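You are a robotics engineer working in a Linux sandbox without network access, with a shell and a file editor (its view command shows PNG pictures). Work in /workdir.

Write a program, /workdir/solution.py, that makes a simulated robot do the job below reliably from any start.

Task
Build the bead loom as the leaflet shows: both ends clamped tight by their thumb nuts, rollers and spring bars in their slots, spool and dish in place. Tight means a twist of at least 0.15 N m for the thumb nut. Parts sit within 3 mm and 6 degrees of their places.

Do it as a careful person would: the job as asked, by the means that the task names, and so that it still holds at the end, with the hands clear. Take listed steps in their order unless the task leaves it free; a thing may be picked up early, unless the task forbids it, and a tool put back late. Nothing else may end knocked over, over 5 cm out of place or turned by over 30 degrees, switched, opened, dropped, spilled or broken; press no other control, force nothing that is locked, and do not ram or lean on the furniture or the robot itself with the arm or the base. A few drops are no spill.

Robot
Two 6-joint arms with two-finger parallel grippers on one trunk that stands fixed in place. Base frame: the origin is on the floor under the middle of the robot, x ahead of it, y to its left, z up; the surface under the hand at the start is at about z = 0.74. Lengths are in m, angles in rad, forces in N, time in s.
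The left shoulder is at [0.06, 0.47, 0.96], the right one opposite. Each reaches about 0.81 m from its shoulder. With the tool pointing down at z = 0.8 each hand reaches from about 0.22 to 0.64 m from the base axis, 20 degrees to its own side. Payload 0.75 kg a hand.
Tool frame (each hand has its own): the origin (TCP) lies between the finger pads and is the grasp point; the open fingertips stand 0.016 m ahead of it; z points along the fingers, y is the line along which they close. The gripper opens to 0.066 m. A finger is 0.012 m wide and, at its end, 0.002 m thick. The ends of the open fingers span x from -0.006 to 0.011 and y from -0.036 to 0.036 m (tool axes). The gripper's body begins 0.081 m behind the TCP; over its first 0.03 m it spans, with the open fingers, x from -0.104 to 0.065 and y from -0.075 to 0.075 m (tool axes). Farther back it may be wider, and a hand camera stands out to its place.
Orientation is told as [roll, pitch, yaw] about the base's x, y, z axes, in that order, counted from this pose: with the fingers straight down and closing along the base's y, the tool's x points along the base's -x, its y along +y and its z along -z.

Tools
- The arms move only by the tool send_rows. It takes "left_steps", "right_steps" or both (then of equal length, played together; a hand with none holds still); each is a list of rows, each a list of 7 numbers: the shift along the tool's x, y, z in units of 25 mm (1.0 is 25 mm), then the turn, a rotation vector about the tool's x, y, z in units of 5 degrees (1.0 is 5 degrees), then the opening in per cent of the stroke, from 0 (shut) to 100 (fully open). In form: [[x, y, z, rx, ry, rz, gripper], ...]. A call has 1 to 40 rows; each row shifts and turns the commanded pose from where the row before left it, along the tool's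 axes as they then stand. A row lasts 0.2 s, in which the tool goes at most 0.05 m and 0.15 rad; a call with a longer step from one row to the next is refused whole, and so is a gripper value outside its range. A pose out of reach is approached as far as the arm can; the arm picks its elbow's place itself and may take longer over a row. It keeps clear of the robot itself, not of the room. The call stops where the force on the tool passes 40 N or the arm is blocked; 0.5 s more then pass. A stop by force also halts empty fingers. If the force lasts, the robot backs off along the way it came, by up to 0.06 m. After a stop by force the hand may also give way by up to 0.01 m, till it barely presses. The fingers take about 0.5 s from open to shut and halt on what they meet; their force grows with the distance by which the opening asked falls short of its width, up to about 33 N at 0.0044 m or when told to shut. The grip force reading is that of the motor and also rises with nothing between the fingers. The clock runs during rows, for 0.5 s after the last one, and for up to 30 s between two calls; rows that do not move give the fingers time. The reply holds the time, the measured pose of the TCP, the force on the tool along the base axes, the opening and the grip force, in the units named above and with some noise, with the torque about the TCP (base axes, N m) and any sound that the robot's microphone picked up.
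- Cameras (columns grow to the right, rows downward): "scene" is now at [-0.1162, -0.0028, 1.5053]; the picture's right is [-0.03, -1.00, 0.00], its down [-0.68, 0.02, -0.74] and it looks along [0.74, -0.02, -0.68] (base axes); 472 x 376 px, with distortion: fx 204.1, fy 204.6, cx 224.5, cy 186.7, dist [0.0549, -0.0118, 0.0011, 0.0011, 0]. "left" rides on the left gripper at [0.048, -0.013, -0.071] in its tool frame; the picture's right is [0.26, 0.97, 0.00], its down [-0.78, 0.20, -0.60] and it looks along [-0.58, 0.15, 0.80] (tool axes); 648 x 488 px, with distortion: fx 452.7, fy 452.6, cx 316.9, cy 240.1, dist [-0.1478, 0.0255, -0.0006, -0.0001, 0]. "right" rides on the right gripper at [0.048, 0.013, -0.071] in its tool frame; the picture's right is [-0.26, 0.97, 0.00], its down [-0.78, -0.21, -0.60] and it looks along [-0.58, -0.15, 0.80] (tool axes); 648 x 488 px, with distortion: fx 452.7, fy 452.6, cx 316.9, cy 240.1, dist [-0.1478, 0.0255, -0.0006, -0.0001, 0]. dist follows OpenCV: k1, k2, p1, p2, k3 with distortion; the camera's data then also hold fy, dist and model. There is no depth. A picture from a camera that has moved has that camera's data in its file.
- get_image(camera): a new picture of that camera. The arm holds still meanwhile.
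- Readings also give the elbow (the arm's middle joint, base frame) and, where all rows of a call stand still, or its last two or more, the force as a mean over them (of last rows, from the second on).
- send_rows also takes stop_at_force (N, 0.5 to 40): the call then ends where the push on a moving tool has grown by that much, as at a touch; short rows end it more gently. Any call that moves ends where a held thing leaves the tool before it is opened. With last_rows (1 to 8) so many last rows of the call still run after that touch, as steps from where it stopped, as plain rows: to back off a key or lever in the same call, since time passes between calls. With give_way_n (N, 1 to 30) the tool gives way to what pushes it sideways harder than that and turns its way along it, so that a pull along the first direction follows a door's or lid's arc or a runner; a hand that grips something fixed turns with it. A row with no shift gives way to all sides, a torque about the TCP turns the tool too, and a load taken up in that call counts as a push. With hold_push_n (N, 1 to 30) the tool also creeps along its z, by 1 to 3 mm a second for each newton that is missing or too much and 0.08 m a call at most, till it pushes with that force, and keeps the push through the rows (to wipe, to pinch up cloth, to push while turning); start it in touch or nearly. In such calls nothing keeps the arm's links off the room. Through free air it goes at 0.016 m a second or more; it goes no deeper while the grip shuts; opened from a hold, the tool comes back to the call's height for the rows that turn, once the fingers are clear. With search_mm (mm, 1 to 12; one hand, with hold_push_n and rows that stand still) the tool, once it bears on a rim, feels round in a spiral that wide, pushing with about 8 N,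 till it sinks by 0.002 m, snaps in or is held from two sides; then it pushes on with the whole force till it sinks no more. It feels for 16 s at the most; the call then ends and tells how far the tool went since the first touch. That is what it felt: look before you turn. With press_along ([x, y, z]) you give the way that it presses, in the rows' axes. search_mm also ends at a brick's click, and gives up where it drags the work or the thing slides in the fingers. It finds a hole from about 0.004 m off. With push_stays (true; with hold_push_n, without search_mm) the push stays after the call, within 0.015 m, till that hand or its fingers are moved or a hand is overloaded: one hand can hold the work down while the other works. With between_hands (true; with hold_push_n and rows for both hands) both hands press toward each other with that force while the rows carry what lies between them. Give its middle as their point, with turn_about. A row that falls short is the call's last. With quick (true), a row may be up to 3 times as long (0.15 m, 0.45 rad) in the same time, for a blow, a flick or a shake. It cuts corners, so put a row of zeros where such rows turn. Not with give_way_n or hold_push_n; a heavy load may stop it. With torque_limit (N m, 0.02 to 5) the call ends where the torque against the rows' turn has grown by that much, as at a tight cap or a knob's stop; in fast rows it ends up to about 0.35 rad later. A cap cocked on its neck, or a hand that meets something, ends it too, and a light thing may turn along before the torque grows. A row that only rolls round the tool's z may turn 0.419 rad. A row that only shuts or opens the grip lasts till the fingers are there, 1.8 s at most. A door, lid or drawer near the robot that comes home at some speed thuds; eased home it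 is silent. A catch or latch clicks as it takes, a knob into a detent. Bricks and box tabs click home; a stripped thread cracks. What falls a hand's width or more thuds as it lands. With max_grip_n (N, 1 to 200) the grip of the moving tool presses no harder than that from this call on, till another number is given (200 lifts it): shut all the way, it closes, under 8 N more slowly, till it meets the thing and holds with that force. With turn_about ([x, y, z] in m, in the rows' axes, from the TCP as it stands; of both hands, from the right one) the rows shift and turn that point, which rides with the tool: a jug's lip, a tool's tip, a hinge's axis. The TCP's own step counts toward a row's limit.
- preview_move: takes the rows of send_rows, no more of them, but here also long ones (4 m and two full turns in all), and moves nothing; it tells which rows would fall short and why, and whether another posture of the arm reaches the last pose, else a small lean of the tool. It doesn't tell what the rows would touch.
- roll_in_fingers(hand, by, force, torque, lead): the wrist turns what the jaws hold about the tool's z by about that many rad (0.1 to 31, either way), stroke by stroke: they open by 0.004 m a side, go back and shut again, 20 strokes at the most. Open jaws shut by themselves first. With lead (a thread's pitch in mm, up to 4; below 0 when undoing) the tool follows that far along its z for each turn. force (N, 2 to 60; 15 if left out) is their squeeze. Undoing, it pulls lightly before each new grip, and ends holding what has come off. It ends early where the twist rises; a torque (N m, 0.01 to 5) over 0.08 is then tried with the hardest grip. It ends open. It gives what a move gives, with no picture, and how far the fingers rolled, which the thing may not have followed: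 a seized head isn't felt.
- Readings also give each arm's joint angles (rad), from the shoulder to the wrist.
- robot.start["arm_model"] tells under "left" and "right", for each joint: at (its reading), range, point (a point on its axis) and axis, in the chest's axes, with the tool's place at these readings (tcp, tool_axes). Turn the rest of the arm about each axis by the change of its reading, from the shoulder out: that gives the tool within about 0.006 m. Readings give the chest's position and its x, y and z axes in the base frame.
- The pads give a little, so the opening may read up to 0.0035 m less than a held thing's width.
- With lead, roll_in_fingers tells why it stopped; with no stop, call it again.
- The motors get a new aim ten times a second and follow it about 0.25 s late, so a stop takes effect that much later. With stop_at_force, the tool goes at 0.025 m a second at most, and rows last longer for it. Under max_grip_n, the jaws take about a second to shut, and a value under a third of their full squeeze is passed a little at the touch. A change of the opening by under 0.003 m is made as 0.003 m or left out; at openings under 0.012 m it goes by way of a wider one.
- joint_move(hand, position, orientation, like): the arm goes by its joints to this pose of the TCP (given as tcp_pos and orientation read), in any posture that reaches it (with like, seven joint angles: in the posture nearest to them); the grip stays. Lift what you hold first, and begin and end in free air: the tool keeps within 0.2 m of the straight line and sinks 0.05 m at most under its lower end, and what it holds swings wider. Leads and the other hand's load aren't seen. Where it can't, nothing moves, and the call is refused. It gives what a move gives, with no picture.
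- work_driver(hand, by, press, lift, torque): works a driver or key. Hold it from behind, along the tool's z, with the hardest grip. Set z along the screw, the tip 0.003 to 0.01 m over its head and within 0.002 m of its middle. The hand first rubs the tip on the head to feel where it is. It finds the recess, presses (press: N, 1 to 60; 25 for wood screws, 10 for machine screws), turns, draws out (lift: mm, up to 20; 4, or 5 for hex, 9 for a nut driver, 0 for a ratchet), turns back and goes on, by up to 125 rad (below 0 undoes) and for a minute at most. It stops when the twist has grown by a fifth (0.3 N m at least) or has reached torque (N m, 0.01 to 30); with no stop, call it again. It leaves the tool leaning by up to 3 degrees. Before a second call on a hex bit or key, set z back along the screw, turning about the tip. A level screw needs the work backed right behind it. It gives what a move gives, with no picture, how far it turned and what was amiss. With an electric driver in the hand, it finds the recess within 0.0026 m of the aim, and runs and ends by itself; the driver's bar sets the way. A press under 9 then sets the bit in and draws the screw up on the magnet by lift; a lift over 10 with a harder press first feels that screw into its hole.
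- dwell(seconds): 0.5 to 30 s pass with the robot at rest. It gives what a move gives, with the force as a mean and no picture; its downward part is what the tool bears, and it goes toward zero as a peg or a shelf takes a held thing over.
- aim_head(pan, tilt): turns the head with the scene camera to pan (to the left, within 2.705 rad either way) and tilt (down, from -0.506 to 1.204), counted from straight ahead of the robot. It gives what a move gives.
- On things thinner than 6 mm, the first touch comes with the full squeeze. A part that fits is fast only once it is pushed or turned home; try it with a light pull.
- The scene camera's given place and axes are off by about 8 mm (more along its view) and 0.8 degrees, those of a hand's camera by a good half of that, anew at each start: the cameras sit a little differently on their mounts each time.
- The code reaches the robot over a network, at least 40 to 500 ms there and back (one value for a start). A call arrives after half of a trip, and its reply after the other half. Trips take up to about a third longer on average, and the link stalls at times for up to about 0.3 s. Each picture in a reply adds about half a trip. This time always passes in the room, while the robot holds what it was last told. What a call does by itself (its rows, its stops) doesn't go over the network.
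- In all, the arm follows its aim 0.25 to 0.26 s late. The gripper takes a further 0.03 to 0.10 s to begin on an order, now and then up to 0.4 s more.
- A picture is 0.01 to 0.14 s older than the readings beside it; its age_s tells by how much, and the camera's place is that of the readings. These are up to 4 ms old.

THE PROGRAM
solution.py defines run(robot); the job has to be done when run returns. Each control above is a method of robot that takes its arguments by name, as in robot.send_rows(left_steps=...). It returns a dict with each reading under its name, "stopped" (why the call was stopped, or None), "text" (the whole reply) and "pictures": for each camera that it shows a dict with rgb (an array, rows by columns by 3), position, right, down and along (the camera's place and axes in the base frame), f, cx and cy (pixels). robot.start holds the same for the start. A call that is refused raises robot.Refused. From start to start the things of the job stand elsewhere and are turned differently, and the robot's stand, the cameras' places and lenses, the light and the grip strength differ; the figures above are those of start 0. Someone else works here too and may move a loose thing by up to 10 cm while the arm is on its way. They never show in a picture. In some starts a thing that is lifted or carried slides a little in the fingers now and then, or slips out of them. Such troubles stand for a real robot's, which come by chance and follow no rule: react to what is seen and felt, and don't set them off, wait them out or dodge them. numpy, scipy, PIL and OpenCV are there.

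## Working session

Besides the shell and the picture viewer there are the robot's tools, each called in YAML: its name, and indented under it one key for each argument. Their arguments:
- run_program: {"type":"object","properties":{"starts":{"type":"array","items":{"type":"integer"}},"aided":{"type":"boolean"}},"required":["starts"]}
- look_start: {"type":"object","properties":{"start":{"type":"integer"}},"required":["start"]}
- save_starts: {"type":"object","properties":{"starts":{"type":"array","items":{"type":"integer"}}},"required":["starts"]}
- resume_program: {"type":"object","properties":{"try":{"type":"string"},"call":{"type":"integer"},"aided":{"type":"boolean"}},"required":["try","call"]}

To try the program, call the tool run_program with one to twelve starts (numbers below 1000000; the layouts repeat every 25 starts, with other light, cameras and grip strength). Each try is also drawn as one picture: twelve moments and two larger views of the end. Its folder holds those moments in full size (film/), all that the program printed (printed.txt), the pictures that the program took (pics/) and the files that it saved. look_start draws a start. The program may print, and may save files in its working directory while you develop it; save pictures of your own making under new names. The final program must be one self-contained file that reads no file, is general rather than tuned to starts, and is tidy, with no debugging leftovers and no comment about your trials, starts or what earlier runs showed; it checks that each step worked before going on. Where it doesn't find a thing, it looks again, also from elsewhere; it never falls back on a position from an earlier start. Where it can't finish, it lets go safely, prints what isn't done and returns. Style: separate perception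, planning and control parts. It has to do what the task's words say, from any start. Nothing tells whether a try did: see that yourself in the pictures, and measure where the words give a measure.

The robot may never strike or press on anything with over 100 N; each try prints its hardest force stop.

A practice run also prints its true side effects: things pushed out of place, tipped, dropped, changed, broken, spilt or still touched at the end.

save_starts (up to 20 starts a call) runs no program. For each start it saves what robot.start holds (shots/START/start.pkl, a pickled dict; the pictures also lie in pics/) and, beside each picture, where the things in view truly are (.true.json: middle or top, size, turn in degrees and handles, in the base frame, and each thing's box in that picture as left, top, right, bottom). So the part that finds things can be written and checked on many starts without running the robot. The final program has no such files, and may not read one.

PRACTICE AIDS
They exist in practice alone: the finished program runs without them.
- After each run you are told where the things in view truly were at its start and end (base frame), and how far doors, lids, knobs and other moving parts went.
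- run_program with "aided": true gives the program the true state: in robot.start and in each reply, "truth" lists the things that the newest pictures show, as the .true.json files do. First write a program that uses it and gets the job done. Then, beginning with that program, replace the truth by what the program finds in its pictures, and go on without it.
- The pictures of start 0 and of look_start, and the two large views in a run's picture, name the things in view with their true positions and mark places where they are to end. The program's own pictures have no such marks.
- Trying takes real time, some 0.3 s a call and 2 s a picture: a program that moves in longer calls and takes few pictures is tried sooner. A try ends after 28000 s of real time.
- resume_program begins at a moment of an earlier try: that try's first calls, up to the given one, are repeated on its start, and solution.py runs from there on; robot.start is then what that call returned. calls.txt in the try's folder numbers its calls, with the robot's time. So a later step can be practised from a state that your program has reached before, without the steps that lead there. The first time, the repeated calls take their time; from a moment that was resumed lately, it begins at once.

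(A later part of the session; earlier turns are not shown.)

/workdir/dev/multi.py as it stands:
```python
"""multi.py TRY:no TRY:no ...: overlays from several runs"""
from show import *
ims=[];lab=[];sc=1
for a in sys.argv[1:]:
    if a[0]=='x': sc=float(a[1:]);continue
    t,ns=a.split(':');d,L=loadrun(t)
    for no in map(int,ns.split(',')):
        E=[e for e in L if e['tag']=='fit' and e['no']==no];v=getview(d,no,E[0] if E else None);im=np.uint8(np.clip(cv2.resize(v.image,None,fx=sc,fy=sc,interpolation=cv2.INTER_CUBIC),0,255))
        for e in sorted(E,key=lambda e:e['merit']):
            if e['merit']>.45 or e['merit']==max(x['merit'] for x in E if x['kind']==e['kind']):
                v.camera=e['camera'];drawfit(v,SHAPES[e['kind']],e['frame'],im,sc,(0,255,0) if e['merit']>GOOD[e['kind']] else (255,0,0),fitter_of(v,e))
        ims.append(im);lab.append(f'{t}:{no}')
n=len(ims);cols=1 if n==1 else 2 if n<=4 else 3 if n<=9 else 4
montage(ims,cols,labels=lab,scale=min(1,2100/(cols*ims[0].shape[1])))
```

```bash
cd /workdir/dev; python multi.py 033_start61:145,155,159,179; awk '$1>=196 && $1<=212' ../runs/033_start61/log.txt | cut -c1-140;  awk '$1>=60 && $1<=112' ../runs/033_start61/log.txt | cut -c1-140
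```

```text
196 334s   go r [ 454.2  -238.54  807.89] err [-0.52  2.05  0.5  -0.13 -0.25  0.36] F [-5.9, -4.0, 2.1] w66.0
197 334s   fit 197 nut  m0.00 e0.00 p0.00 s1.00 [ 1.47 -2.65  0.04  0.01  0.   -0.  ]
197 334s   fit 197 nut  m0.89 e0.89 p0.69 s0.93 [ 22.84 -27.9    0.34   0.     1.04   2.52]
197 334s   fit 197 nut  m0.87 e0.87 p0.72 s0.94 [ 0.73 -0.07 -0.7   0.14  0.65 -0.01]
198 336s   go r [ 479.67 -267.19  809.42] err [ 1.75  0.14  2.06  0.09 -0.33 -0.15] F [-7.2, -2.7, 1.4] w66.0
199 336s   fit 199 nut  m0.00 e0.00 p0.00 s1.00 [0. 0. 0. 0. 0. 0.]
199 336s   fit 199 nut  m0.91 e0.91 p0.69 s0.79 [ 30.46 -37.08   0.42   0.09   0.95   4.56]
199 336s   fit 199 nut  m0.90 e0.90 p0.75 s0.79 [ 1.06 -0.31 -1.06  0.12  0.77  0.02]
200 338s   go r [ 507.87 -306.49  807.76] err [-1.37 -2.71  0.76  0.17 -0.31 -0.22] F [-8.1, -2.9, 0.7] w66.0
201 338s   fit 201 nut  m0.80 e0.80 p0.67 s1.00 [-0.56  0.25 -0.67 -0.17  0.58 -0.  ]
202 339s   go r [ 518.79 -301.61  793.6 ] err [-1.65 -0.48 -0.26  0.15  0.16  0.2 ] F [-8.3, -3.2, 2.3] w38.0
203 340s   go r [ 521.34 -301.02  777.16] err [ 0.9   0.11  0.3   0.26 -0.29  0.05] F [-5.9, -3.0, 2.5] w38.0
204 341s   go r [ 521.83 -301.74  768.35] err [ 1.39 -0.61  0.52 -0.17 -0.05 -0.01] F [-7.5, -2.7, 2.4] w38.0
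205 342s   go r [ 515.23 -302.39  758.06] err [-5.21 -1.26 -4.77 -0.19  0.78 -0.03] F [0.6, -0.5, 3.5] w38.0
206 343s   go r [ 518.56 -300.93  759.87] err [-1.89  0.2  -2.95 -0.04  0.28  0.08] F [-7.5, -3.7, 0.6] w38.0
207 344s   go r [ 521.36 -300.57  762.48] err [ 0.91  0.56 -0.35 -0.05 -0.26  0.08] F [4.1, 1.1, -5.6] w38.0
208 345s   grip 0.0 -> 24.9 26.5 [ 521.96 -300.28  763.77]
208 345s LIFT right nut[ 518.5 -301.7  739.3]
209 347s   go r [ 523.51 -299.65  794.29] err [ 1.55  0.62  0.52 -0.05  0.11  0.06] F [1.6, 0.0, -6.0] w24.9
209 347s BRING right nut[348.3  -3.4 769.9]
210 353s   go r [349.08  -1.14 843.04] err [-2.24  0.19 -4.01 -0.19  0.45  0.27] F [-7.0, -10.3, -0.3] w24.9
211 353s   fit 211 nut held m0.81 e0.81 p0.86 s0.94 [-0.51  0.33  0.34  0.46  1.35 -0.01]
211 353s   fit 211 loom01  m0.69 e0.69 p0.88 s0.45 [ 0.14  0.83  0.06  0.31 -0.14 -0.43]
212 354s   go r [349.88  -2.13 835.27] err [-0.61 -0.85 -1.51 -0.18  0.08  0.24] F [8.6, 13.7, -2.4] w24.9
60 131s   grip 0.0 -> 57.1 27.1 [ 264.5  -274.62  757.9 ]
60 131s LIFT right end[ 294.3 -266.9  740. ]
61 132s   go r [ 263.26 -275.08  787.19] err [-1.24 -0.46 -0.7  -0.15  0.25 -0.46] F [0.2, -0.4, -7.1] w57.1
61 132s BRING right end[342.5 -76.5 760. ]
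62 141s   go r [ 423.56 -169.55  839.55] err [ 1.06 -0.14 -0.55  0.17  0.47 -0.09] F [-6.0, -6.1, 0.6] w57.1
63 141s   fit 63 end held m0.71 e0.71 p0.85 s0.64 [-0.07  0.4  -0.54 -0.06 -0.22  0.5 ]
63 141s   fit 63 board  m0.56 e0.65 p0.92 s0.26 [-0.04 -0.12  0.12  0.25  0.13  0.17]
64 143s   go r [371.95 -68.32 827.26] err [-0.45  0.87 -2.66  0.12 -0.18  0.49] F [-5.2, -7.7, -0.2] w57.1
65 144s   go r [373.78 -70.39 810.8 ] err [ 1.37 -1.19 -1.13  0.21 -0.41  0.04] F [0.4, 0.2, 1.7] w57.1
66 144s   fit 66 end held m0.71 e0.71 p0.86 s0.64 [ 0.04  0.01 -0.01 -0.03  0.04 -0.01]
66 144s INSERT right end[342.6 -77.  760.3] 
67 146s   go r [372.7  -69.96 804.62] err [ 0.32 -0.76 -0.28  0.05  0.16 -0.35] F [-4.9, -7.3, 1.2] w57.1
68 147s   go r [375.15 -67.5  799.73] err [ 2.77  1.7   4.12  0.28 -0.32  0.27] F [-5.6, -8.2, 4.4] w57.1
69 148s   go r [372.41 -69.15 800.72] err [ 0.03  0.05 -3.01 -0.18  0.4  -0.12] F [8.1, 9.3, -5.9] w57.1
70 150s   go r [371.93 -67.57 799.63] err [-0.45  1.63  7.91  0.12 -0.17 -0.14] F [-0.1, 0.4, 14.5] w57.1
71 151s   go r [372.14 -72.85 801.28] err [-0.29 -3.05 -2.35 -0.71  0.39  0.17] F [4.5, 6.3, -5.3] w57.1
72 153s   go r [373.9  -70.6  799.62] err [ 1.48 -0.8   7.34  0.14 -0.24 -0.08] F [-4.3, -8.8, 10.7] w57.1
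73 154s   go r [374.51 -68.97 799.91] err [ 1.62 -0.44 -3.72 -0.38  0.24 -0.12] F [-5.4, -9.5, 2.2] w57.1
74 155s   go r [375.04 -67.8  799.43] err [ 2.15  0.72  8.53  0.27 -0.32 -0.25] F [2.3, 0.3, 14.7] w57.1
75 157s   go r [369.19 -69.05 803.12] err [-2.16  0.33 -0.32  0.12 -0.17  0.21] F [7.3, 8.2, -6.0] w57.1
76 158s   go r [369.   -69.15 799.73] err [-2.35  0.23  5.61  0.07  0.05 -0.14] F [-6.6, -9.0, 5.5] w57.1
77 159s   go r [373.28 -71.57 799.71] err [-0.11 -1.72 -4.02 -0.27  0.26 -0.19] F [-6.6, -8.5, 1.0] w57.1
78 160s   go r [372.09 -70.26 798.01] err [-1.3  -0.42  7.3  -0.37  0.17  0.27] F [-8.2, -10.2, 7.5] w57.1
79 162s   go r [372.32 -67.66 801.22] err [ 0.29  0.25 -0.79 -0.12  0.12  0.28] F [1.5, 1.2, -5.5] w57.1
80 164s   go r [371.86 -66.37 799.35] err [-0.16  1.53  7.14  0.51 -0.09  0.03] F [-2.3, -3.9, 8.2] w57.1
81 165s   go r [373.   -70.08 805.31] err [ 1.3   0.43  1.96  0.18 -0.16 -0.13] F [6.4, 8.8, -5.2] w57.1
82 167s   go r [371.06 -72.37 798.  ] err [-0.64 -1.87  1.69 -0.32 -0.04 -0.26] F [-0.5, -0.1, 3.3] w57.1
83 168s   go r [370.69 -71.67 791.13] err [-1.01 -1.17  2.13 -0.25  0.14 -0.15] F [0.2, -0.4, 1.5] w57.1
84 169s   go r [370.71 -71.48 784.34] err [-0.98 -0.97  2.22 -0.28  0.25 -0.28] F [-3.4, -4.5, 4.7] w57.1
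85 170s   go r [370.86 -70.59 777.68] err [-0.84 -0.08  2.33 -0.03  0.41  0.11] F [-0.9, -1.1, 4.9] w57.1
86 171s   go r [371.15 -70.3  777.57] err [-0.54  0.21  3.37 -0.08  0.11  0.11] F [-0.6, 0.5, 9.1] w57.1
86 171s RELEASE right end[341.4 -78.1 760.2]
88 173s   grip 66.0 -> 66.0 0.0 [371.16 -70.2  777.77]
89 175s   go r [370.86 -70.32 869.28] err [-0.25  0.05  0.29  0.14 -0.03  0.19] F [0.7, 1.2, -4.0] w66.0
89 175s CONFIRM right end[342.6 -77.  760.3]
90 176s   go r [385.35 -75.41 922.91] err [ 1.78 -0.73  1.71  0.04 -0.    0.04] F [1.7, 1.8, -4.1] w66.0
91 176s   fit 91 loom0  m0.75 e0.75 p0.81 s0.70 [-0.63  1.08 -0.18  0.13  0.03  0.24]
91 176s   fit 91 end  m0.74 e0.74 p0.92 s0.99 [-0.08  0.13  0.04  0.17  0.18 -0.02]
91 176s CHECKPOINT
91 176s SLIDE_BOARD right end[342.  -76.3 759.8]  
91 176s TAKE right end[342.  -76.3 759.8] 
92 184s   go r [310.43 -77.62 906.52] err [ 1.59  0.92  2.98 -0.06 -0.12 -0.04] F [7.2, 9.6, -1.6] w66.0
93 184s   fit 93 end  m0.73 e0.73 p0.96 s0.87 [ 0.77 -1.08  0.11 -0.03  0.1  -0.08]
94 185s   go r [330.76 -80.56 865.83] err [-3.69 -1.21  1.72 -0.01  0.12 -0.33] F [-5.2, -5.6, 1.3] w66.0
95 186s   go r [332.23 -79.62 845.88] err [-2.23 -0.27 -1.23 -0.02  0.09  0.14] F [-0.5, 1.2, 2.8] w66.0
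96 187s   go r [334.74 -78.23 845.47] err [ 0.28  1.11 -1.65 -0.29  0.03  0.2 ] F [-4.2, -5.6, 1.1] w66.0
97 189s   go r [335.54 -78.82 808.76] err [ 1.08  0.53  2.4  -0.29  0.12  0.24] F [0.5, 0.8, 2.8] w66.0
98 190s   go r [335.38 -79.34 801.91] err [ 0.93  0.01  0.54  0.2   0.23 -0.59] F [0.7, 0.7, 3.4] w66.0
99 191s   grip 0.0 -> 57.2 27.2 [335.68 -79.55 801.61]
100 192s   go r [336.28 -78.02 801.59] err [ 3.12 -4.6   0.04 -0.51  0.42 -1.69] F [-7.1, -13.0, 5.0] w57.2
101 193s   go r [336.9  -76.53 801.8 ] err [ 6.26 -9.23  0.29 -0.36  0.27 -3.28] F [-5.4, -14.3, 6.3] w57.2
102 194s   go r [335.43 -64.23 801.33] err [ 7.3  -3.06 -0.12  0.29 -0.52 -2.65] F [-3.7, -12.9, 4.4] w57.3
103 196s   go r [332.88 -57.38 801.43] err [ 7.27 -2.35  0.02  0.1  -0.59 -2.45] F [-1.6, -12.3, 4.5] w57.2
104 196s   go r [331.82 -53.44 801.33] err [ 8.72 -4.53 -0.02 -0.12 -0.08 -3.  ] F [-1.4, -10.2, 0.6] w57.3
105 198s   go r [326.3  -45.36 801.26] err [ 5.72 -2.58 -0.04  0.06  0.23 -2.75] F [-1.0, -11.6, 1.4] w57.2
106 199s   go r [319.25 -36.01 801.45] err [ 1.19  0.64  0.2   0.11 -0.51  0.42] F [-1.2, -9.0, 4.7] w57.2
107 200s   go r [319.16 -34.17 801.35] err [ 3.62 -3.64  0.15 -0.3   0.06 -1.62] F [-4.2, -15.5, 10.6] w57.2
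108 201s   go r [317.43 -27.14 801.47] err [ 4.41 -2.74  0.32 -0.11 -0.05 -1.65] F [-2.4, -13.5, 4.2] w57.2
109 202s   go r [316.39 -21.8  801.18] err [ 5.88 -3.53  0.08 -0.11  0.07 -2.38] F [-3.0, -14.0, 4.0] w57.3
110 203s   go r [314.54 -14.97 801.28] err [ 6.56 -2.82  0.24 -0.13 -0.09 -2.87] F [-1.4, -12.8, 6.3] w57.3
111 204s   go r [314.45 -14.76 801.29] err [ 6.47 -2.62  0.25 -0.04 -0.03 -2.64] F [5.3, -1.1, 10.9] w57.3
112 205s   go r [314.46 -14.88 801.2 ] err [ 6.48 -2.74  0.16  0.33 -0.28 -2.54] F [3.9, -1.6, 10.0] w57.3
```

View /tmp/m.png

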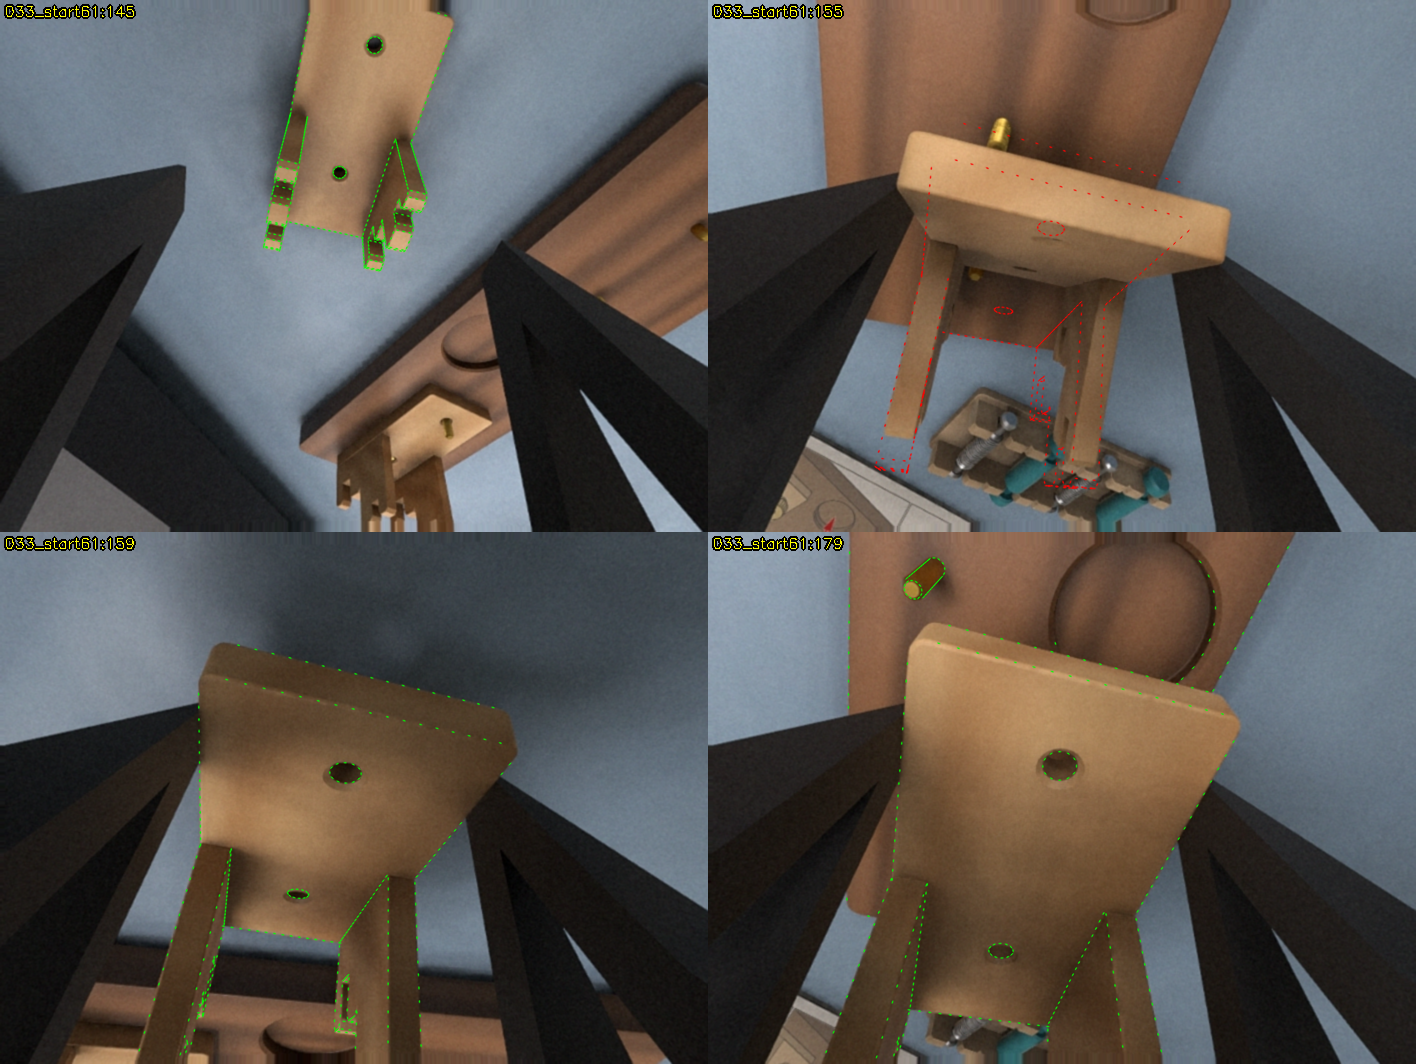

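```bash
cd /workdir; ls; ls src dev; wc -l src/*.py
```

```text
dev
pics
runs
shots
solution.py
src
src_bak_024
src_bak_030
src_bak_032
start0
dev:
an1.py
an10.py
an11.py
an12.py
an13.py
an14.py
an15.py
an16.py
an17.py
an18.py
an19.py
an2.py
an20.py
an21.py
an22.py
an23.py
an24.py
an25.py
an3.py
an4.py
an5.py
an6.py
an7.py
an8.py
an9.py
base.py
ck.py
drops.py
dry.py
e1.py
e10.py
e11.py
e12.py
e13.py
e14.py
e2.py
e3.py
e4.py
e5.py
e6.py
e7.py
e8.py
e9.py
ed.py
fr.py
geo.py
hooks.py
ins.py
kin.py
layouts.py
lib.py
m1.py
m10.py
m11.py
m12.py
m13.py
m14.py
m15.py
m16.py
m17.py
m2.py
m3.py
m4.py
m5.py
m6.py
m7.py
m8.py
m9.py
mk.py
mont.py
multi.py
plot.py
show.py
t1.py

src:
1_geometry.py
2_models.py
3_perception.py
4_planning.py
5_control.py
6_task.py
   139 src/1_geometry.py
   343 src/2_models.py
   636 src/3_perception.py
   344 src/4_planning.py
   155 src/5_control.py
   467 src/6_task.py
  2084 total
```

```bash
cd /workdir; cat src/$(ls src | sed -n 1p) src/$(ls src | sed -n 2p)
```

```text
"""Builds the bead loom with two arms and their hand cameras.

The file has five parts: geometry, models of the things, perception, planning and control.
Poses are 4 x 4 matrices in metres; the drawings of the parts are in millimetres.
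"""
import copy
import functools
import itertools

import cv2
import numpy as np
from scipy.optimize import least_squares
from scipy.spatial import ConvexHull
from scipy.spatial.transform import Rotation

# ---------------------------------------------------------------------------------------------
# Geometry
# ---------------------------------------------------------------------------------------------

MM = 1e-3
DEG = np.pi / 180
X, Y, Z = np.eye(3)
HANDS = ("left", "right")
TABLE = 0.74
TOOL_DOWN = np.diag([-1.0, 1.0, -1.0])


def pose(rotation=None, place=(0, 0, 0)):
    result = np.eye(4)
    if rotation is not None:
        result[:3, :3] = rotation
    result[:3, 3] = place
    return result


def shift(x, y, z):
    return pose(None, (x, y, z))


def turn(vector):
    return cv2.Rodrigues(np.array(vector, float))[0]


def spin(vector):
    return pose(turn(vector))


def turn_vector(rotation):
    return Rotation.from_matrix(rotation[:3, :3]).as_rotvec()


def level(x, y, z, yaw=0.0):
    return pose(turn(yaw * Z), (x, y, z))


def inverse(frame):
    return pose(frame[:3, :3].T, -frame[:3, :3].T @ frame[:3, 3])


def carry(frame, points):
    return np.asarray(points, float) @ frame[:3, :3].T + frame[:3, 3]


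def nudge(frame, step):
    """The frame shifted by step[:3] and turned about its own origin by step[3:], in outer axes."""
    return pose(turn(step[3:]) @ frame[:3, :3], frame[:3, 3] + step[:3])


def offset(start, end):
    """The step that nudges start onto end."""
    return np.r_[end[:3, 3] - start[:3, 3], turn_vector(end[:3, :3] @ start[:3, :3].T)]


def raised(frame, height):
    return shift(0, 0, height) @ frame


def unit(vectors):
    return vectors / (np.linalg.norm(vectors, axis=-1, keepdims=True) + 1e-12)


def wrap(angle):
    return (angle + np.pi) % (2 * np.pi) - np.pi


def yaw_of(frame):
    return np.arctan2(frame[1, 0], frame[0, 0])


def distance(first, second):
    """Horizontal distance between two frames."""
    return np.linalg.norm(first[:2, 3] - second[:2, 3])


class Kinematics:
    """One arm: waist, shoulder, elbow, forearm roll, wrist pitch and wrist roll."""

    UPPER, FORE, WRIST = 0.3059, 0.3, 0.1997

    def __init__(self, hand):
        self.shoulder = np.array([0.06, 0.47 if hand == "left" else -0.47, 0.96])

    def chain(self, joints):
        """The tool's pose, and each joint's axis and place."""
        rotation, place = np.eye(3), self.shoulder
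        axes, places = [], []
        lengths = (0, self.UPPER, self.FORE, 0, self.WRIST, 0)
        for angle, axis, length in zip(joints, (Z, Y, Y, Z, Y, Z), lengths):
            axes.append(rotation @ axis)
            places.append(place)
            rotation = rotation @ turn(angle * axis)
            place = place + length * rotation[:, 2]
        return pose(rotation, place), np.array(axes), np.array(places)

    def forward(self, joints):
        return self.chain(joints)[0]

    def jacobian(self, joints, point=None):
        tool, axes, places = self.chain(joints)
        point = tool[:3, 3] if point is None else point
        return np.vstack([np.cross(axes, point - places).T, axes.T])

    def solve(self, tools):
        """Joint angles for one tool pose or many; the elbow is straight where they are out of reach."""
        along, side = tools[..., :3, 2], tools[..., :3, 1]
        wrist = tools[..., :3, 3] - self.WRIST * along - self.shoulder
        waist = np.arctan2(wrist[..., 1], wrist[..., 0])
        cosine = ((wrist ** 2).sum(-1) - self.UPPER ** 2 - self.FORE ** 2) / (2 * self.UPPER * self.FORE)
        elbow = np.arccos(np.clip(cosine, -1, 1))
        shoulder = (np.arctan2(np.hypot(wrist[..., 0], wrist[..., 1]), wrist[..., 2])
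                    - np.arctan2(self.FORE * np.sin(elbow), self.UPPER + self.FORE * np.cos(elbow)))
        slope = shoulder + elbow
        across = np.stack([-np.sin(waist), np.cos(waist), 0 * waist], -1)
        forearm = np.stack([np.cos(waist) * np.sin(slope), np.sin(waist) * np.sin(slope), np.cos(slope)], -1)
        hinge = unit(np.cross(forearm, along))
        twist = np.arctan2((np.cross(across, hinge) * forearm).sum(-1), (across * hinge).sum(-1))
        pitch = np.arccos(np.clip((forearm * along).sum(-1), -1, 1))
        roll = np.arctan2((np.cross(hinge, side) * along).sum(-1), (hinge * side).sum(-1))
        return np.stack([waist, shoulder, elbow, twist, pitch, roll], -1)


# ---------------------------------------------------------------------------------------------
# Models: drawings of the parts and of the gripper
# ---------------------------------------------------------------------------------------------

OUT, IN, UP, DOWN = (1, 0), (-1, 0), (0, 1), (0, -1)
RACK_SLOTS = (-57, -19, 19, 57)


class Shape:
    """Edges to match in pictures, convex solids that hide and collide, and their paint."""

    def __init__(self, spacing):
        self.spacing = spacing
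        self.edges, self.limbs, self.corners, self.planes, self.paints = [], [], [], [], []

    def steps(self, length, least=1):
        count = max(least, round(abs(length) / self.spacing))
        return (np.arange(count) + 0.5) / count

    def edge(self, start, end, first, second):
        """A straight edge between two faces with these normals."""
        start, end = np.array(start, float), np.array(end, float)
        for share in self.steps(np.linalg.norm(end - start)):
            self.edges.append(np.r_[(start + share * (end - start)) * MM, unit(end - start), first, second])

    def ring(self, radius, height, first, second, centre=(0, 0)):
        """A round edge; the normals of its faces are given as (outward, upward)."""
        for angle in 2 * np.pi * self.steps(2 * np.pi * radius, 12):
            out = np.array([np.cos(angle), np.sin(angle), 0])
            self.edges.append(np.r_[(np.r_[centre, height] + radius * out) * MM, np.cross(Z, out),
                                    first[0] * out + first[1] * Z, second[0] * out + second[1] * Z])

    def solid(self, paint, points):
        hull = ConvexHull(np.array(points, float) * MM)
        self.corners.append(hull.points[hull.vertices])
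        self.planes.append(np.unique(hull.equations.round(6), axis=0))
        self.paints.append(paint)

    def box(self, paint, xs, ys, zs):
        self.solid(paint, list(itertools.product(xs, ys, zs)))

    def cylinder(self, paint, radius, low, high, centre=(0, 0), outline=1.0):
        """An upright cylinder; outline is the density of the samples on its sides."""
        self.solid(paint, [(centre[0] + radius * np.cos(a), centre[1] + radius * np.sin(a), z)
                           for a in np.arange(16) * np.pi / 8 for z in (low, high)])
        for share in self.steps(outline * (high - low)) if outline else ():
            self.limbs.append(np.r_[centre, low + share * (high - low), radius] * MM)

    def slab(self, paint, half_x, half_y, height, corner, lower_edges=True):
        self.box(paint, (-half_x, half_x), (-half_y, half_y), (0, height - 1.2))
        for side in (1, -1):
            for z, normal in [(height, Z), (0, -Z)][:1 + lower_edges]:
                x, y = half_x - corner, half_y - corner
                self.edge((-x, side * half_y, z), (x, side * half_y, z), side * Y, normal)
                self.edge((side * half_x, -y, z), (side * half_x, y, z), side * X, normal)

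    def cheeks(self, paint, posts, foot, inner, outer):
        """Two slotted walls. Each post is (left, right, top, height of the floor to its right)."""
        bevel, profile = 1.9, [(posts[0][0], foot)]
        pieces = []
        for (left, right, top, floor), following in zip(posts, posts[1:] + [None]):
            cap = [(left, top - bevel), (left + bevel, top), (right - bevel, top), (right, top - bevel)]
            profile += cap + [(right, floor)]
            pieces.append(cap + [(left, foot - 1), (right, foot - 1)])
            if following and following[0] > right:
                profile.append((following[0], floor))
                pieces.append(list(itertools.product((right, following[0]), (foot - 1, floor))))
        profile = np.array([p for p, before in zip(profile, [None] + profile) if p != before])
        along = unit(np.diff(profile, axis=0))
        normals = np.c_[-along[:, 1], 0 * along[:, 0], along[:, 0]]
        for side in (1, -1):
            for y, facing in ((side * outer, side * Y), (side * inner, -side * Y)):
                for start, end, normal in zip(profile, profile[1:], normals):
                    self.edge((start[0], y, start[1]), (end[0], y, end[1]), normal, facing)
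            for (x, z), first, second in zip(profile[1:], normals, normals[1:]):
                self.edge((x, side * outer, z), (x, side * inner, z), first, second)
            self.edge((posts[0][0], side * inner, foot), (posts[-1][1], side * inner, foot), -side * Y, -side * Y)
            for piece in pieces:
                self.solid(paint, [(x, side * y, z) for x, z in piece for y in (inner, outer)])

    def add(self, other, frame):
        """Takes in a finished upright drawing at this pose."""
        edges = other.edges.reshape(-1, 4, 3) @ frame[:3, :3].T
        edges[:, 0] += frame[:3, 3]
        self.edges += list(edges.reshape(-1, 12))
        self.limbs += list(np.c_[carry(frame, other.limbs[:, :3]), other.limbs[:, 3]])
        for paint, corners in zip(other.paints, other.corners):
            self.solid(paint, carry(frame, corners) / MM)

    def finish(self, rotation=np.eye(3)):
        """Closes the drawing and turns it as a whole."""
        self.axis = rotation @ Z
        self.edges = (np.reshape(self.edges, (-1, 4, 3)) @ rotation.T).reshape(-1, 12)
        self.limbs = np.reshape(self.limbs, (-1, 4)) @ pose(rotation).T
        self.corners = [corners @ rotation.T for corners in self.corners]
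        most = max(len(planes) for planes in self.planes)
        self.planes = np.array([np.resize(planes, (most, 4)) for planes in self.planes]) @ pose(rotation).T
        self.hull = np.vstack(self.corners)
        self.middle = (self.hull.min(0) + self.hull.max(0)) / 2
        self.radius = np.linalg.norm(self.hull - self.middle, axis=1).max()
        self.sample_skin()
        self.probes = np.vstack([self.hull, self.edges[::2, :3], self.skin[:120]])
        return self

    def sample_skin(self, count=400):
        triangles, paints = [], []
        for corners, paint in zip(self.corners, self.paints):
            faces = corners[ConvexHull(corners).simplices]
            triangles += list(faces)
            paints += [paint] * len(faces)
        triangles, chance = np.array(triangles), np.random.default_rng(0)
        normals = np.cross(triangles[:, 1] - triangles[:, 0], triangles[:, 2] - triangles[:, 0])
        areas = np.linalg.norm(normals, axis=1)
        picks = chance.choice(len(areas), count, p=areas / areas.sum())
        points = (chance.dirichlet([1, 1, 1], count)[:, :, None] * triangles[picks]).sum(1)
        outside = self.gap(points) > -0.1 * MM
        self.skin, self.skin_normals = points[outside], unit(normals[picks][outside])
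        self.skin_paints = np.array(paints)[picks][outside]

    def gap(self, points):
        """A lower bound on the distance of each point from the solids; negative inside."""
        return (np.tensordot(points, self.planes[..., :3], (-1, -1)) + self.planes[..., 3]).max(-1).min(-1)

    def hides(self, points, eye, grown=-0.2 * MM):
        near = np.tensordot(points, self.planes[..., :3], (-1, -1)) + self.planes[..., 3] - grown
        far = self.planes[..., :3] @ eye + self.planes[..., 3] - grown
        crossing = near / (near - far + 1e-15)
        enters = np.where((near > 0) & (far <= 0), crossing, 0).max(-1)
        leaves = np.where((near <= 0) & (far > 0), crossing, 1).min(-1)
        return ((enters < leaves) & ~((near > 0) & (far > 0)).any(-1)).any(-1)

    def contour(self, eye):
        """Points and directions of the edges that can be seen from eye."""
        points, along, first, second = np.split(self.edges, 4, axis=1)
        sight = unit(eye - points)
        facing = np.maximum((sight * first).sum(1), (sight * second).sum(1)) > 0.02
        points, along = [points[facing]], [along[facing]]
        centres, radii = self.limbs[:, :3], self.limbs[:, 3:]
        across = np.cross(self.axis, eye - centres)
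        cosine = radii / (np.linalg.norm(across, axis=1, keepdims=True) + 1e-9)
        across, sine = unit(across), np.sqrt(np.maximum(0, 1 - cosine ** 2))
        for side in (1, -1):
            rim = centres + radii * (cosine * np.cross(across, self.axis) + side * sine * across)
            points.append(rim[cosine[:, 0] < 1])
            along.append(np.tile(self.axis, (len(points[-1]), 1)))
        points, along = np.vstack(points), np.vstack(along)
        free = ~self.hides(points, eye)
        return points[free], along[free]


def draw_board():
    shape = Shape(5.0)
    shape.slab("walnut", 168, 60, 20, 8, lower_edges=False)
    pins = [((64, 0), 42.2, "brass"), ((-64, 0), 42.2, "brass"), ((124, 0), 28.9, "brass"),
            ((-124, 0), 28.9, "brass"), ((0, 36), 46.2, "brass")]
    for centre, top, paint in pins:
        shape.cylinder(paint, 2.75, 20, top - 0.5, centre, outline=2)
        shape.ring(2.1, top, UP, UP, centre)
        shape.ring(2.75, 20, OUT, OUT, centre)
    shape.ring(25.3, 19, IN, IN, (0, -26))
    return shape.finish()


def draw_end():
    shape = Shape(3.0)
    shape.slab("beech", 56, 28.95, 9.5, 3)
    for x in (-38, 22):
        shape.ring(3.2, 8.5, IN, UP, (x, 0))
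    posts = [(-1.75, 6.65, 62.7, 52.65), (13.5, 26, 62.7, 37.6), (26, 37.7, 39.5, 25.5), (46.6, 55.1, 39.5, 9.5)]
    shape.cheeks("beech", posts, 9.5, 21.15, 28.8)
    return shape.finish()


def draw_rack():
    shape = Shape(4.0)
    shape.slab("card", 78, 34, 6, 4, lower_edges=False)
    posts = []
    for x in RACK_SLOTS:
        posts += [(x - 19, x - 4.5, 24, 12), (x + 4.5, x + 19, 24, 22.1 if x < RACK_SLOTS[-1] else 6)]
    shape.cheeks("card", posts, 6, 21.05, 28.85)
    return shape.finish()


def draw_nut():
    shape = Shape(1.5)
    shape.cylinder("brass", 12.7, 5.6, 13.4)
    shape.cylinder("brass", 8, 0, 5.6, outline=0)
    shape.ring(12.35, 14, OUT, UP)
    shape.ring(12.7, 5.6, OUT, DOWN)
    shape.ring(3.28, 14, IN, UP)
    shape.ring(3.28, 0, IN, DOWN)
    shape.ring(7.7, 0, DOWN, DOWN)
    return shape.finish()


def draw_spool():
    shape = Shape(1.5)
    shape.cylinder("yarn", 13.4, 3, 31)
    for side in (1, -1):
        shape.cylinder("beech", 14, 17 + 14 * side, 17 + 16.3 * side)
        shape.ring(14, 17 + 16.3 * side, OUT, (0, side))
        shape.ring(14, 17 + 14.2 * side, OUT, OUT)
        shape.ring(13.5, 17 + 12.3 * side, OUT, OUT)
        shape.ring(3.3, 17 + 16.2 * side, IN, (0, side))
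    return shape.finish()


def draw_dish():
    shape = Shape(2.5)
    shape.cylinder("china", 24.9, 0, 21.4)
    shape.ring(25, 21.4, OUT, UP)
    shape.ring(21.8, 22, IN, UP)
    shape.ring(24.9, 0.6, OUT, DOWN)
    return shape.finish()


def draw_rod(paint, body, shoulder, neck, knob, end):
    """A roller or a spring bar along x: a body, two necks and two knobs, with bevelled edges."""
    shape, bevel, start = Shape(1.5), 1.5, 29.9
    shape.cylinder(paint, body, -shoulder + bevel, shoulder - bevel)
    for side in (1, -1):
        shape.cylinder(paint, neck, side * shoulder, side * start)
        shape.cylinder(paint, knob, side * (start + bevel), side * (end - bevel))
        for radius, face, way in ((body, shoulder, 1), (knob, start, -1), (knob, end, 1)):
            slope = (0.7, 0.7 * side * way)
            shape.ring(radius, side * (face - way * bevel), OUT, slope)
            shape.ring(radius - bevel, side * face, slope, (0, side * way))
    return shape.finish(turn(np.pi / 2 * Y))


def finger_section(side, opening, depth):
    """The four corners of a finger at that depth behind its tip."""
    xs = (8.7 + 0.204 * depth, -1.1 - 0.363 * depth)
    ys = (0.102 * depth - 0.15, 2.15 + 0.426 * depth)
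    return [np.array([x, side * (opening / 2 + y), 16 - depth]) for x in xs for y in ys]


@functools.lru_cache(None)
def draw_fingers(opening):
    """The fingers in the tool's frame."""
    shape = Shape(1.5)
    for side in (1, -1):
        section = functools.partial(finger_section, side, opening)
        shape.solid("black", section(0) + section(54))
        knuckle = [(x, side * (opening / 2 + y), z) for x in (-26, 27) for y in (7, 27) for z in (-50, -80)]
        shape.solid("black", section(54) + knuckle)
        shape.edge(section(0)[0], section(0)[2], -side * Y, -side * Y)
        shape.edge(section(0)[2], section(40)[2], -side * Y, -side * Y)
        shape.edge(section(0)[1], section(25)[1], X, X)
    return shape.finish()


def fingers(width):
    return draw_fingers(round(width / MM))


def draw_housing():
    shape = Shape(1.0)
    shape.box("black", (-32, 32), (-76, 76), (-125, -79))
    shape.box("black", (30, 66), (-26, 26), (-100, -64))
    shape.box("black", (-105, -30), (-26, 26), (-160, -92))
    return shape.finish()


SHAPES = {"board": draw_board(), "end": draw_end(), "rack": draw_rack(), "nut": draw_nut(),
          "spool": draw_spool(), "dish": draw_dish(),
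          "roller": draw_rod("teal", 7.95, 20.35, 4, 8.9, 38.9),
          "bar": draw_rod("steel", 5.55, 19.9, 3, 5.45, 34.95)}
HOUSING = draw_housing()
RODS, ROUND = ("roller", "bar"), ("nut", "spool", "dish")
PARTS = {"end": 2, "nut": 2, "roller": 2, "bar": 2, "dish": 1, "spool": 1}
FULL_OPENING = 0.066

# The ways in which each kind can lie on something level.
HEADINGS = [spin(angle * DEG * Z) for angle in range(0, 360, 30)]
ON_SIDE = [heading @ spin(np.pi / 2 * Y) for heading in HEADINGS]
UPRIGHT, UPSIDE_DOWN = np.eye(4), spin(np.pi * Y)
LIES = {"end": HEADINGS, "roller": HEADINGS[:6], "bar": HEADINGS[:6], "spool": [UPRIGHT] + ON_SIDE[:6],
        "nut": [UPRIGHT, UPSIDE_DOWN] + ON_SIDE, "dish": [UPRIGHT, UPSIDE_DOWN] + ON_SIDE}


def end_place(side):
    """Where an end sits on the board, on side 0 or 1."""
    return spin(side * np.pi * Z) @ shift(102 * MM, 0, 20 * MM)


@functools.lru_cache(None)
def draw_loom(sides):
    """The board with its ends mounted on these sides."""
    shape = Shape(5.0)
    shape.add(SHAPES["board"], np.eye(4))
    for side in sides:
        shape.add(SHAPES["end"], end_place(side))
    return shape.finish()


class Thing:
    """A thing, resting with its origin at a known height; seat is set while it sits on another.
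    A nut that has been spun down keeps the twists that its further strokes have met."""

    def __init__(self, kind, frame, height):
        self.kind, self.shape, self.frame, self.height = kind, SHAPES[kind], frame, height
        self.seat, self.twists, self.moves = None, [], 0

    @property
    def tight(self):
        """The twist reads coarsely, and the less of it the fingers pass on, the more strokes it takes."""
        return len(self.twists) >= np.interp(np.median(self.twists or 0), (0.08, 0.11, 0.16, 0.25), (100, 30, 18, 6))

    @property
    def placed(self):
        return bool(self.seat) and self.seat.host.kind != "rack"

    @property
    def middle(self):
        return carry(self.frame, self.shape.middle)


class Seat:
    """A part's place on its host, or with no host on the table. A part that is lowered onto it meets
    its rim at the height entry, and comes to rest at the height floor."""

    def __init__(self, kind, host, frame, entry, floor=0.0):
        self.kind, self.host, self.local, self.entry, self.floor = kind, host, frame, entry, floor

    @property
    def frame(self):
        return self.host.frame @ self.local if self.host else self.local


def seats_on(host):
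    """The places that a board or an end offers."""
    if host.kind == "end":
        return [Seat("roller", host, level(42.15 * MM, 0, 29.5 * MM, np.pi / 2), 17 * MM),
                Seat("bar", host, level(10.1 * MM, 0, 55.65 * MM, np.pi / 2), 10 * MM)]
    seats = [Seat("dish", host, shift(0, -26 * MM, 13 * MM), 7 * MM),
             Seat("spool", host, shift(0, 36 * MM, 20 * MM), 26.2 * MM)]
    for side in (0, 1):
        seats += [Seat("end", host, end_place(side), 22.2 * MM),
                  Seat("nut", host, end_place(side) @ shift(-38 * MM, 0, 9.5 * MM), 12.7 * MM, 6 * MM)]
    return seats
```

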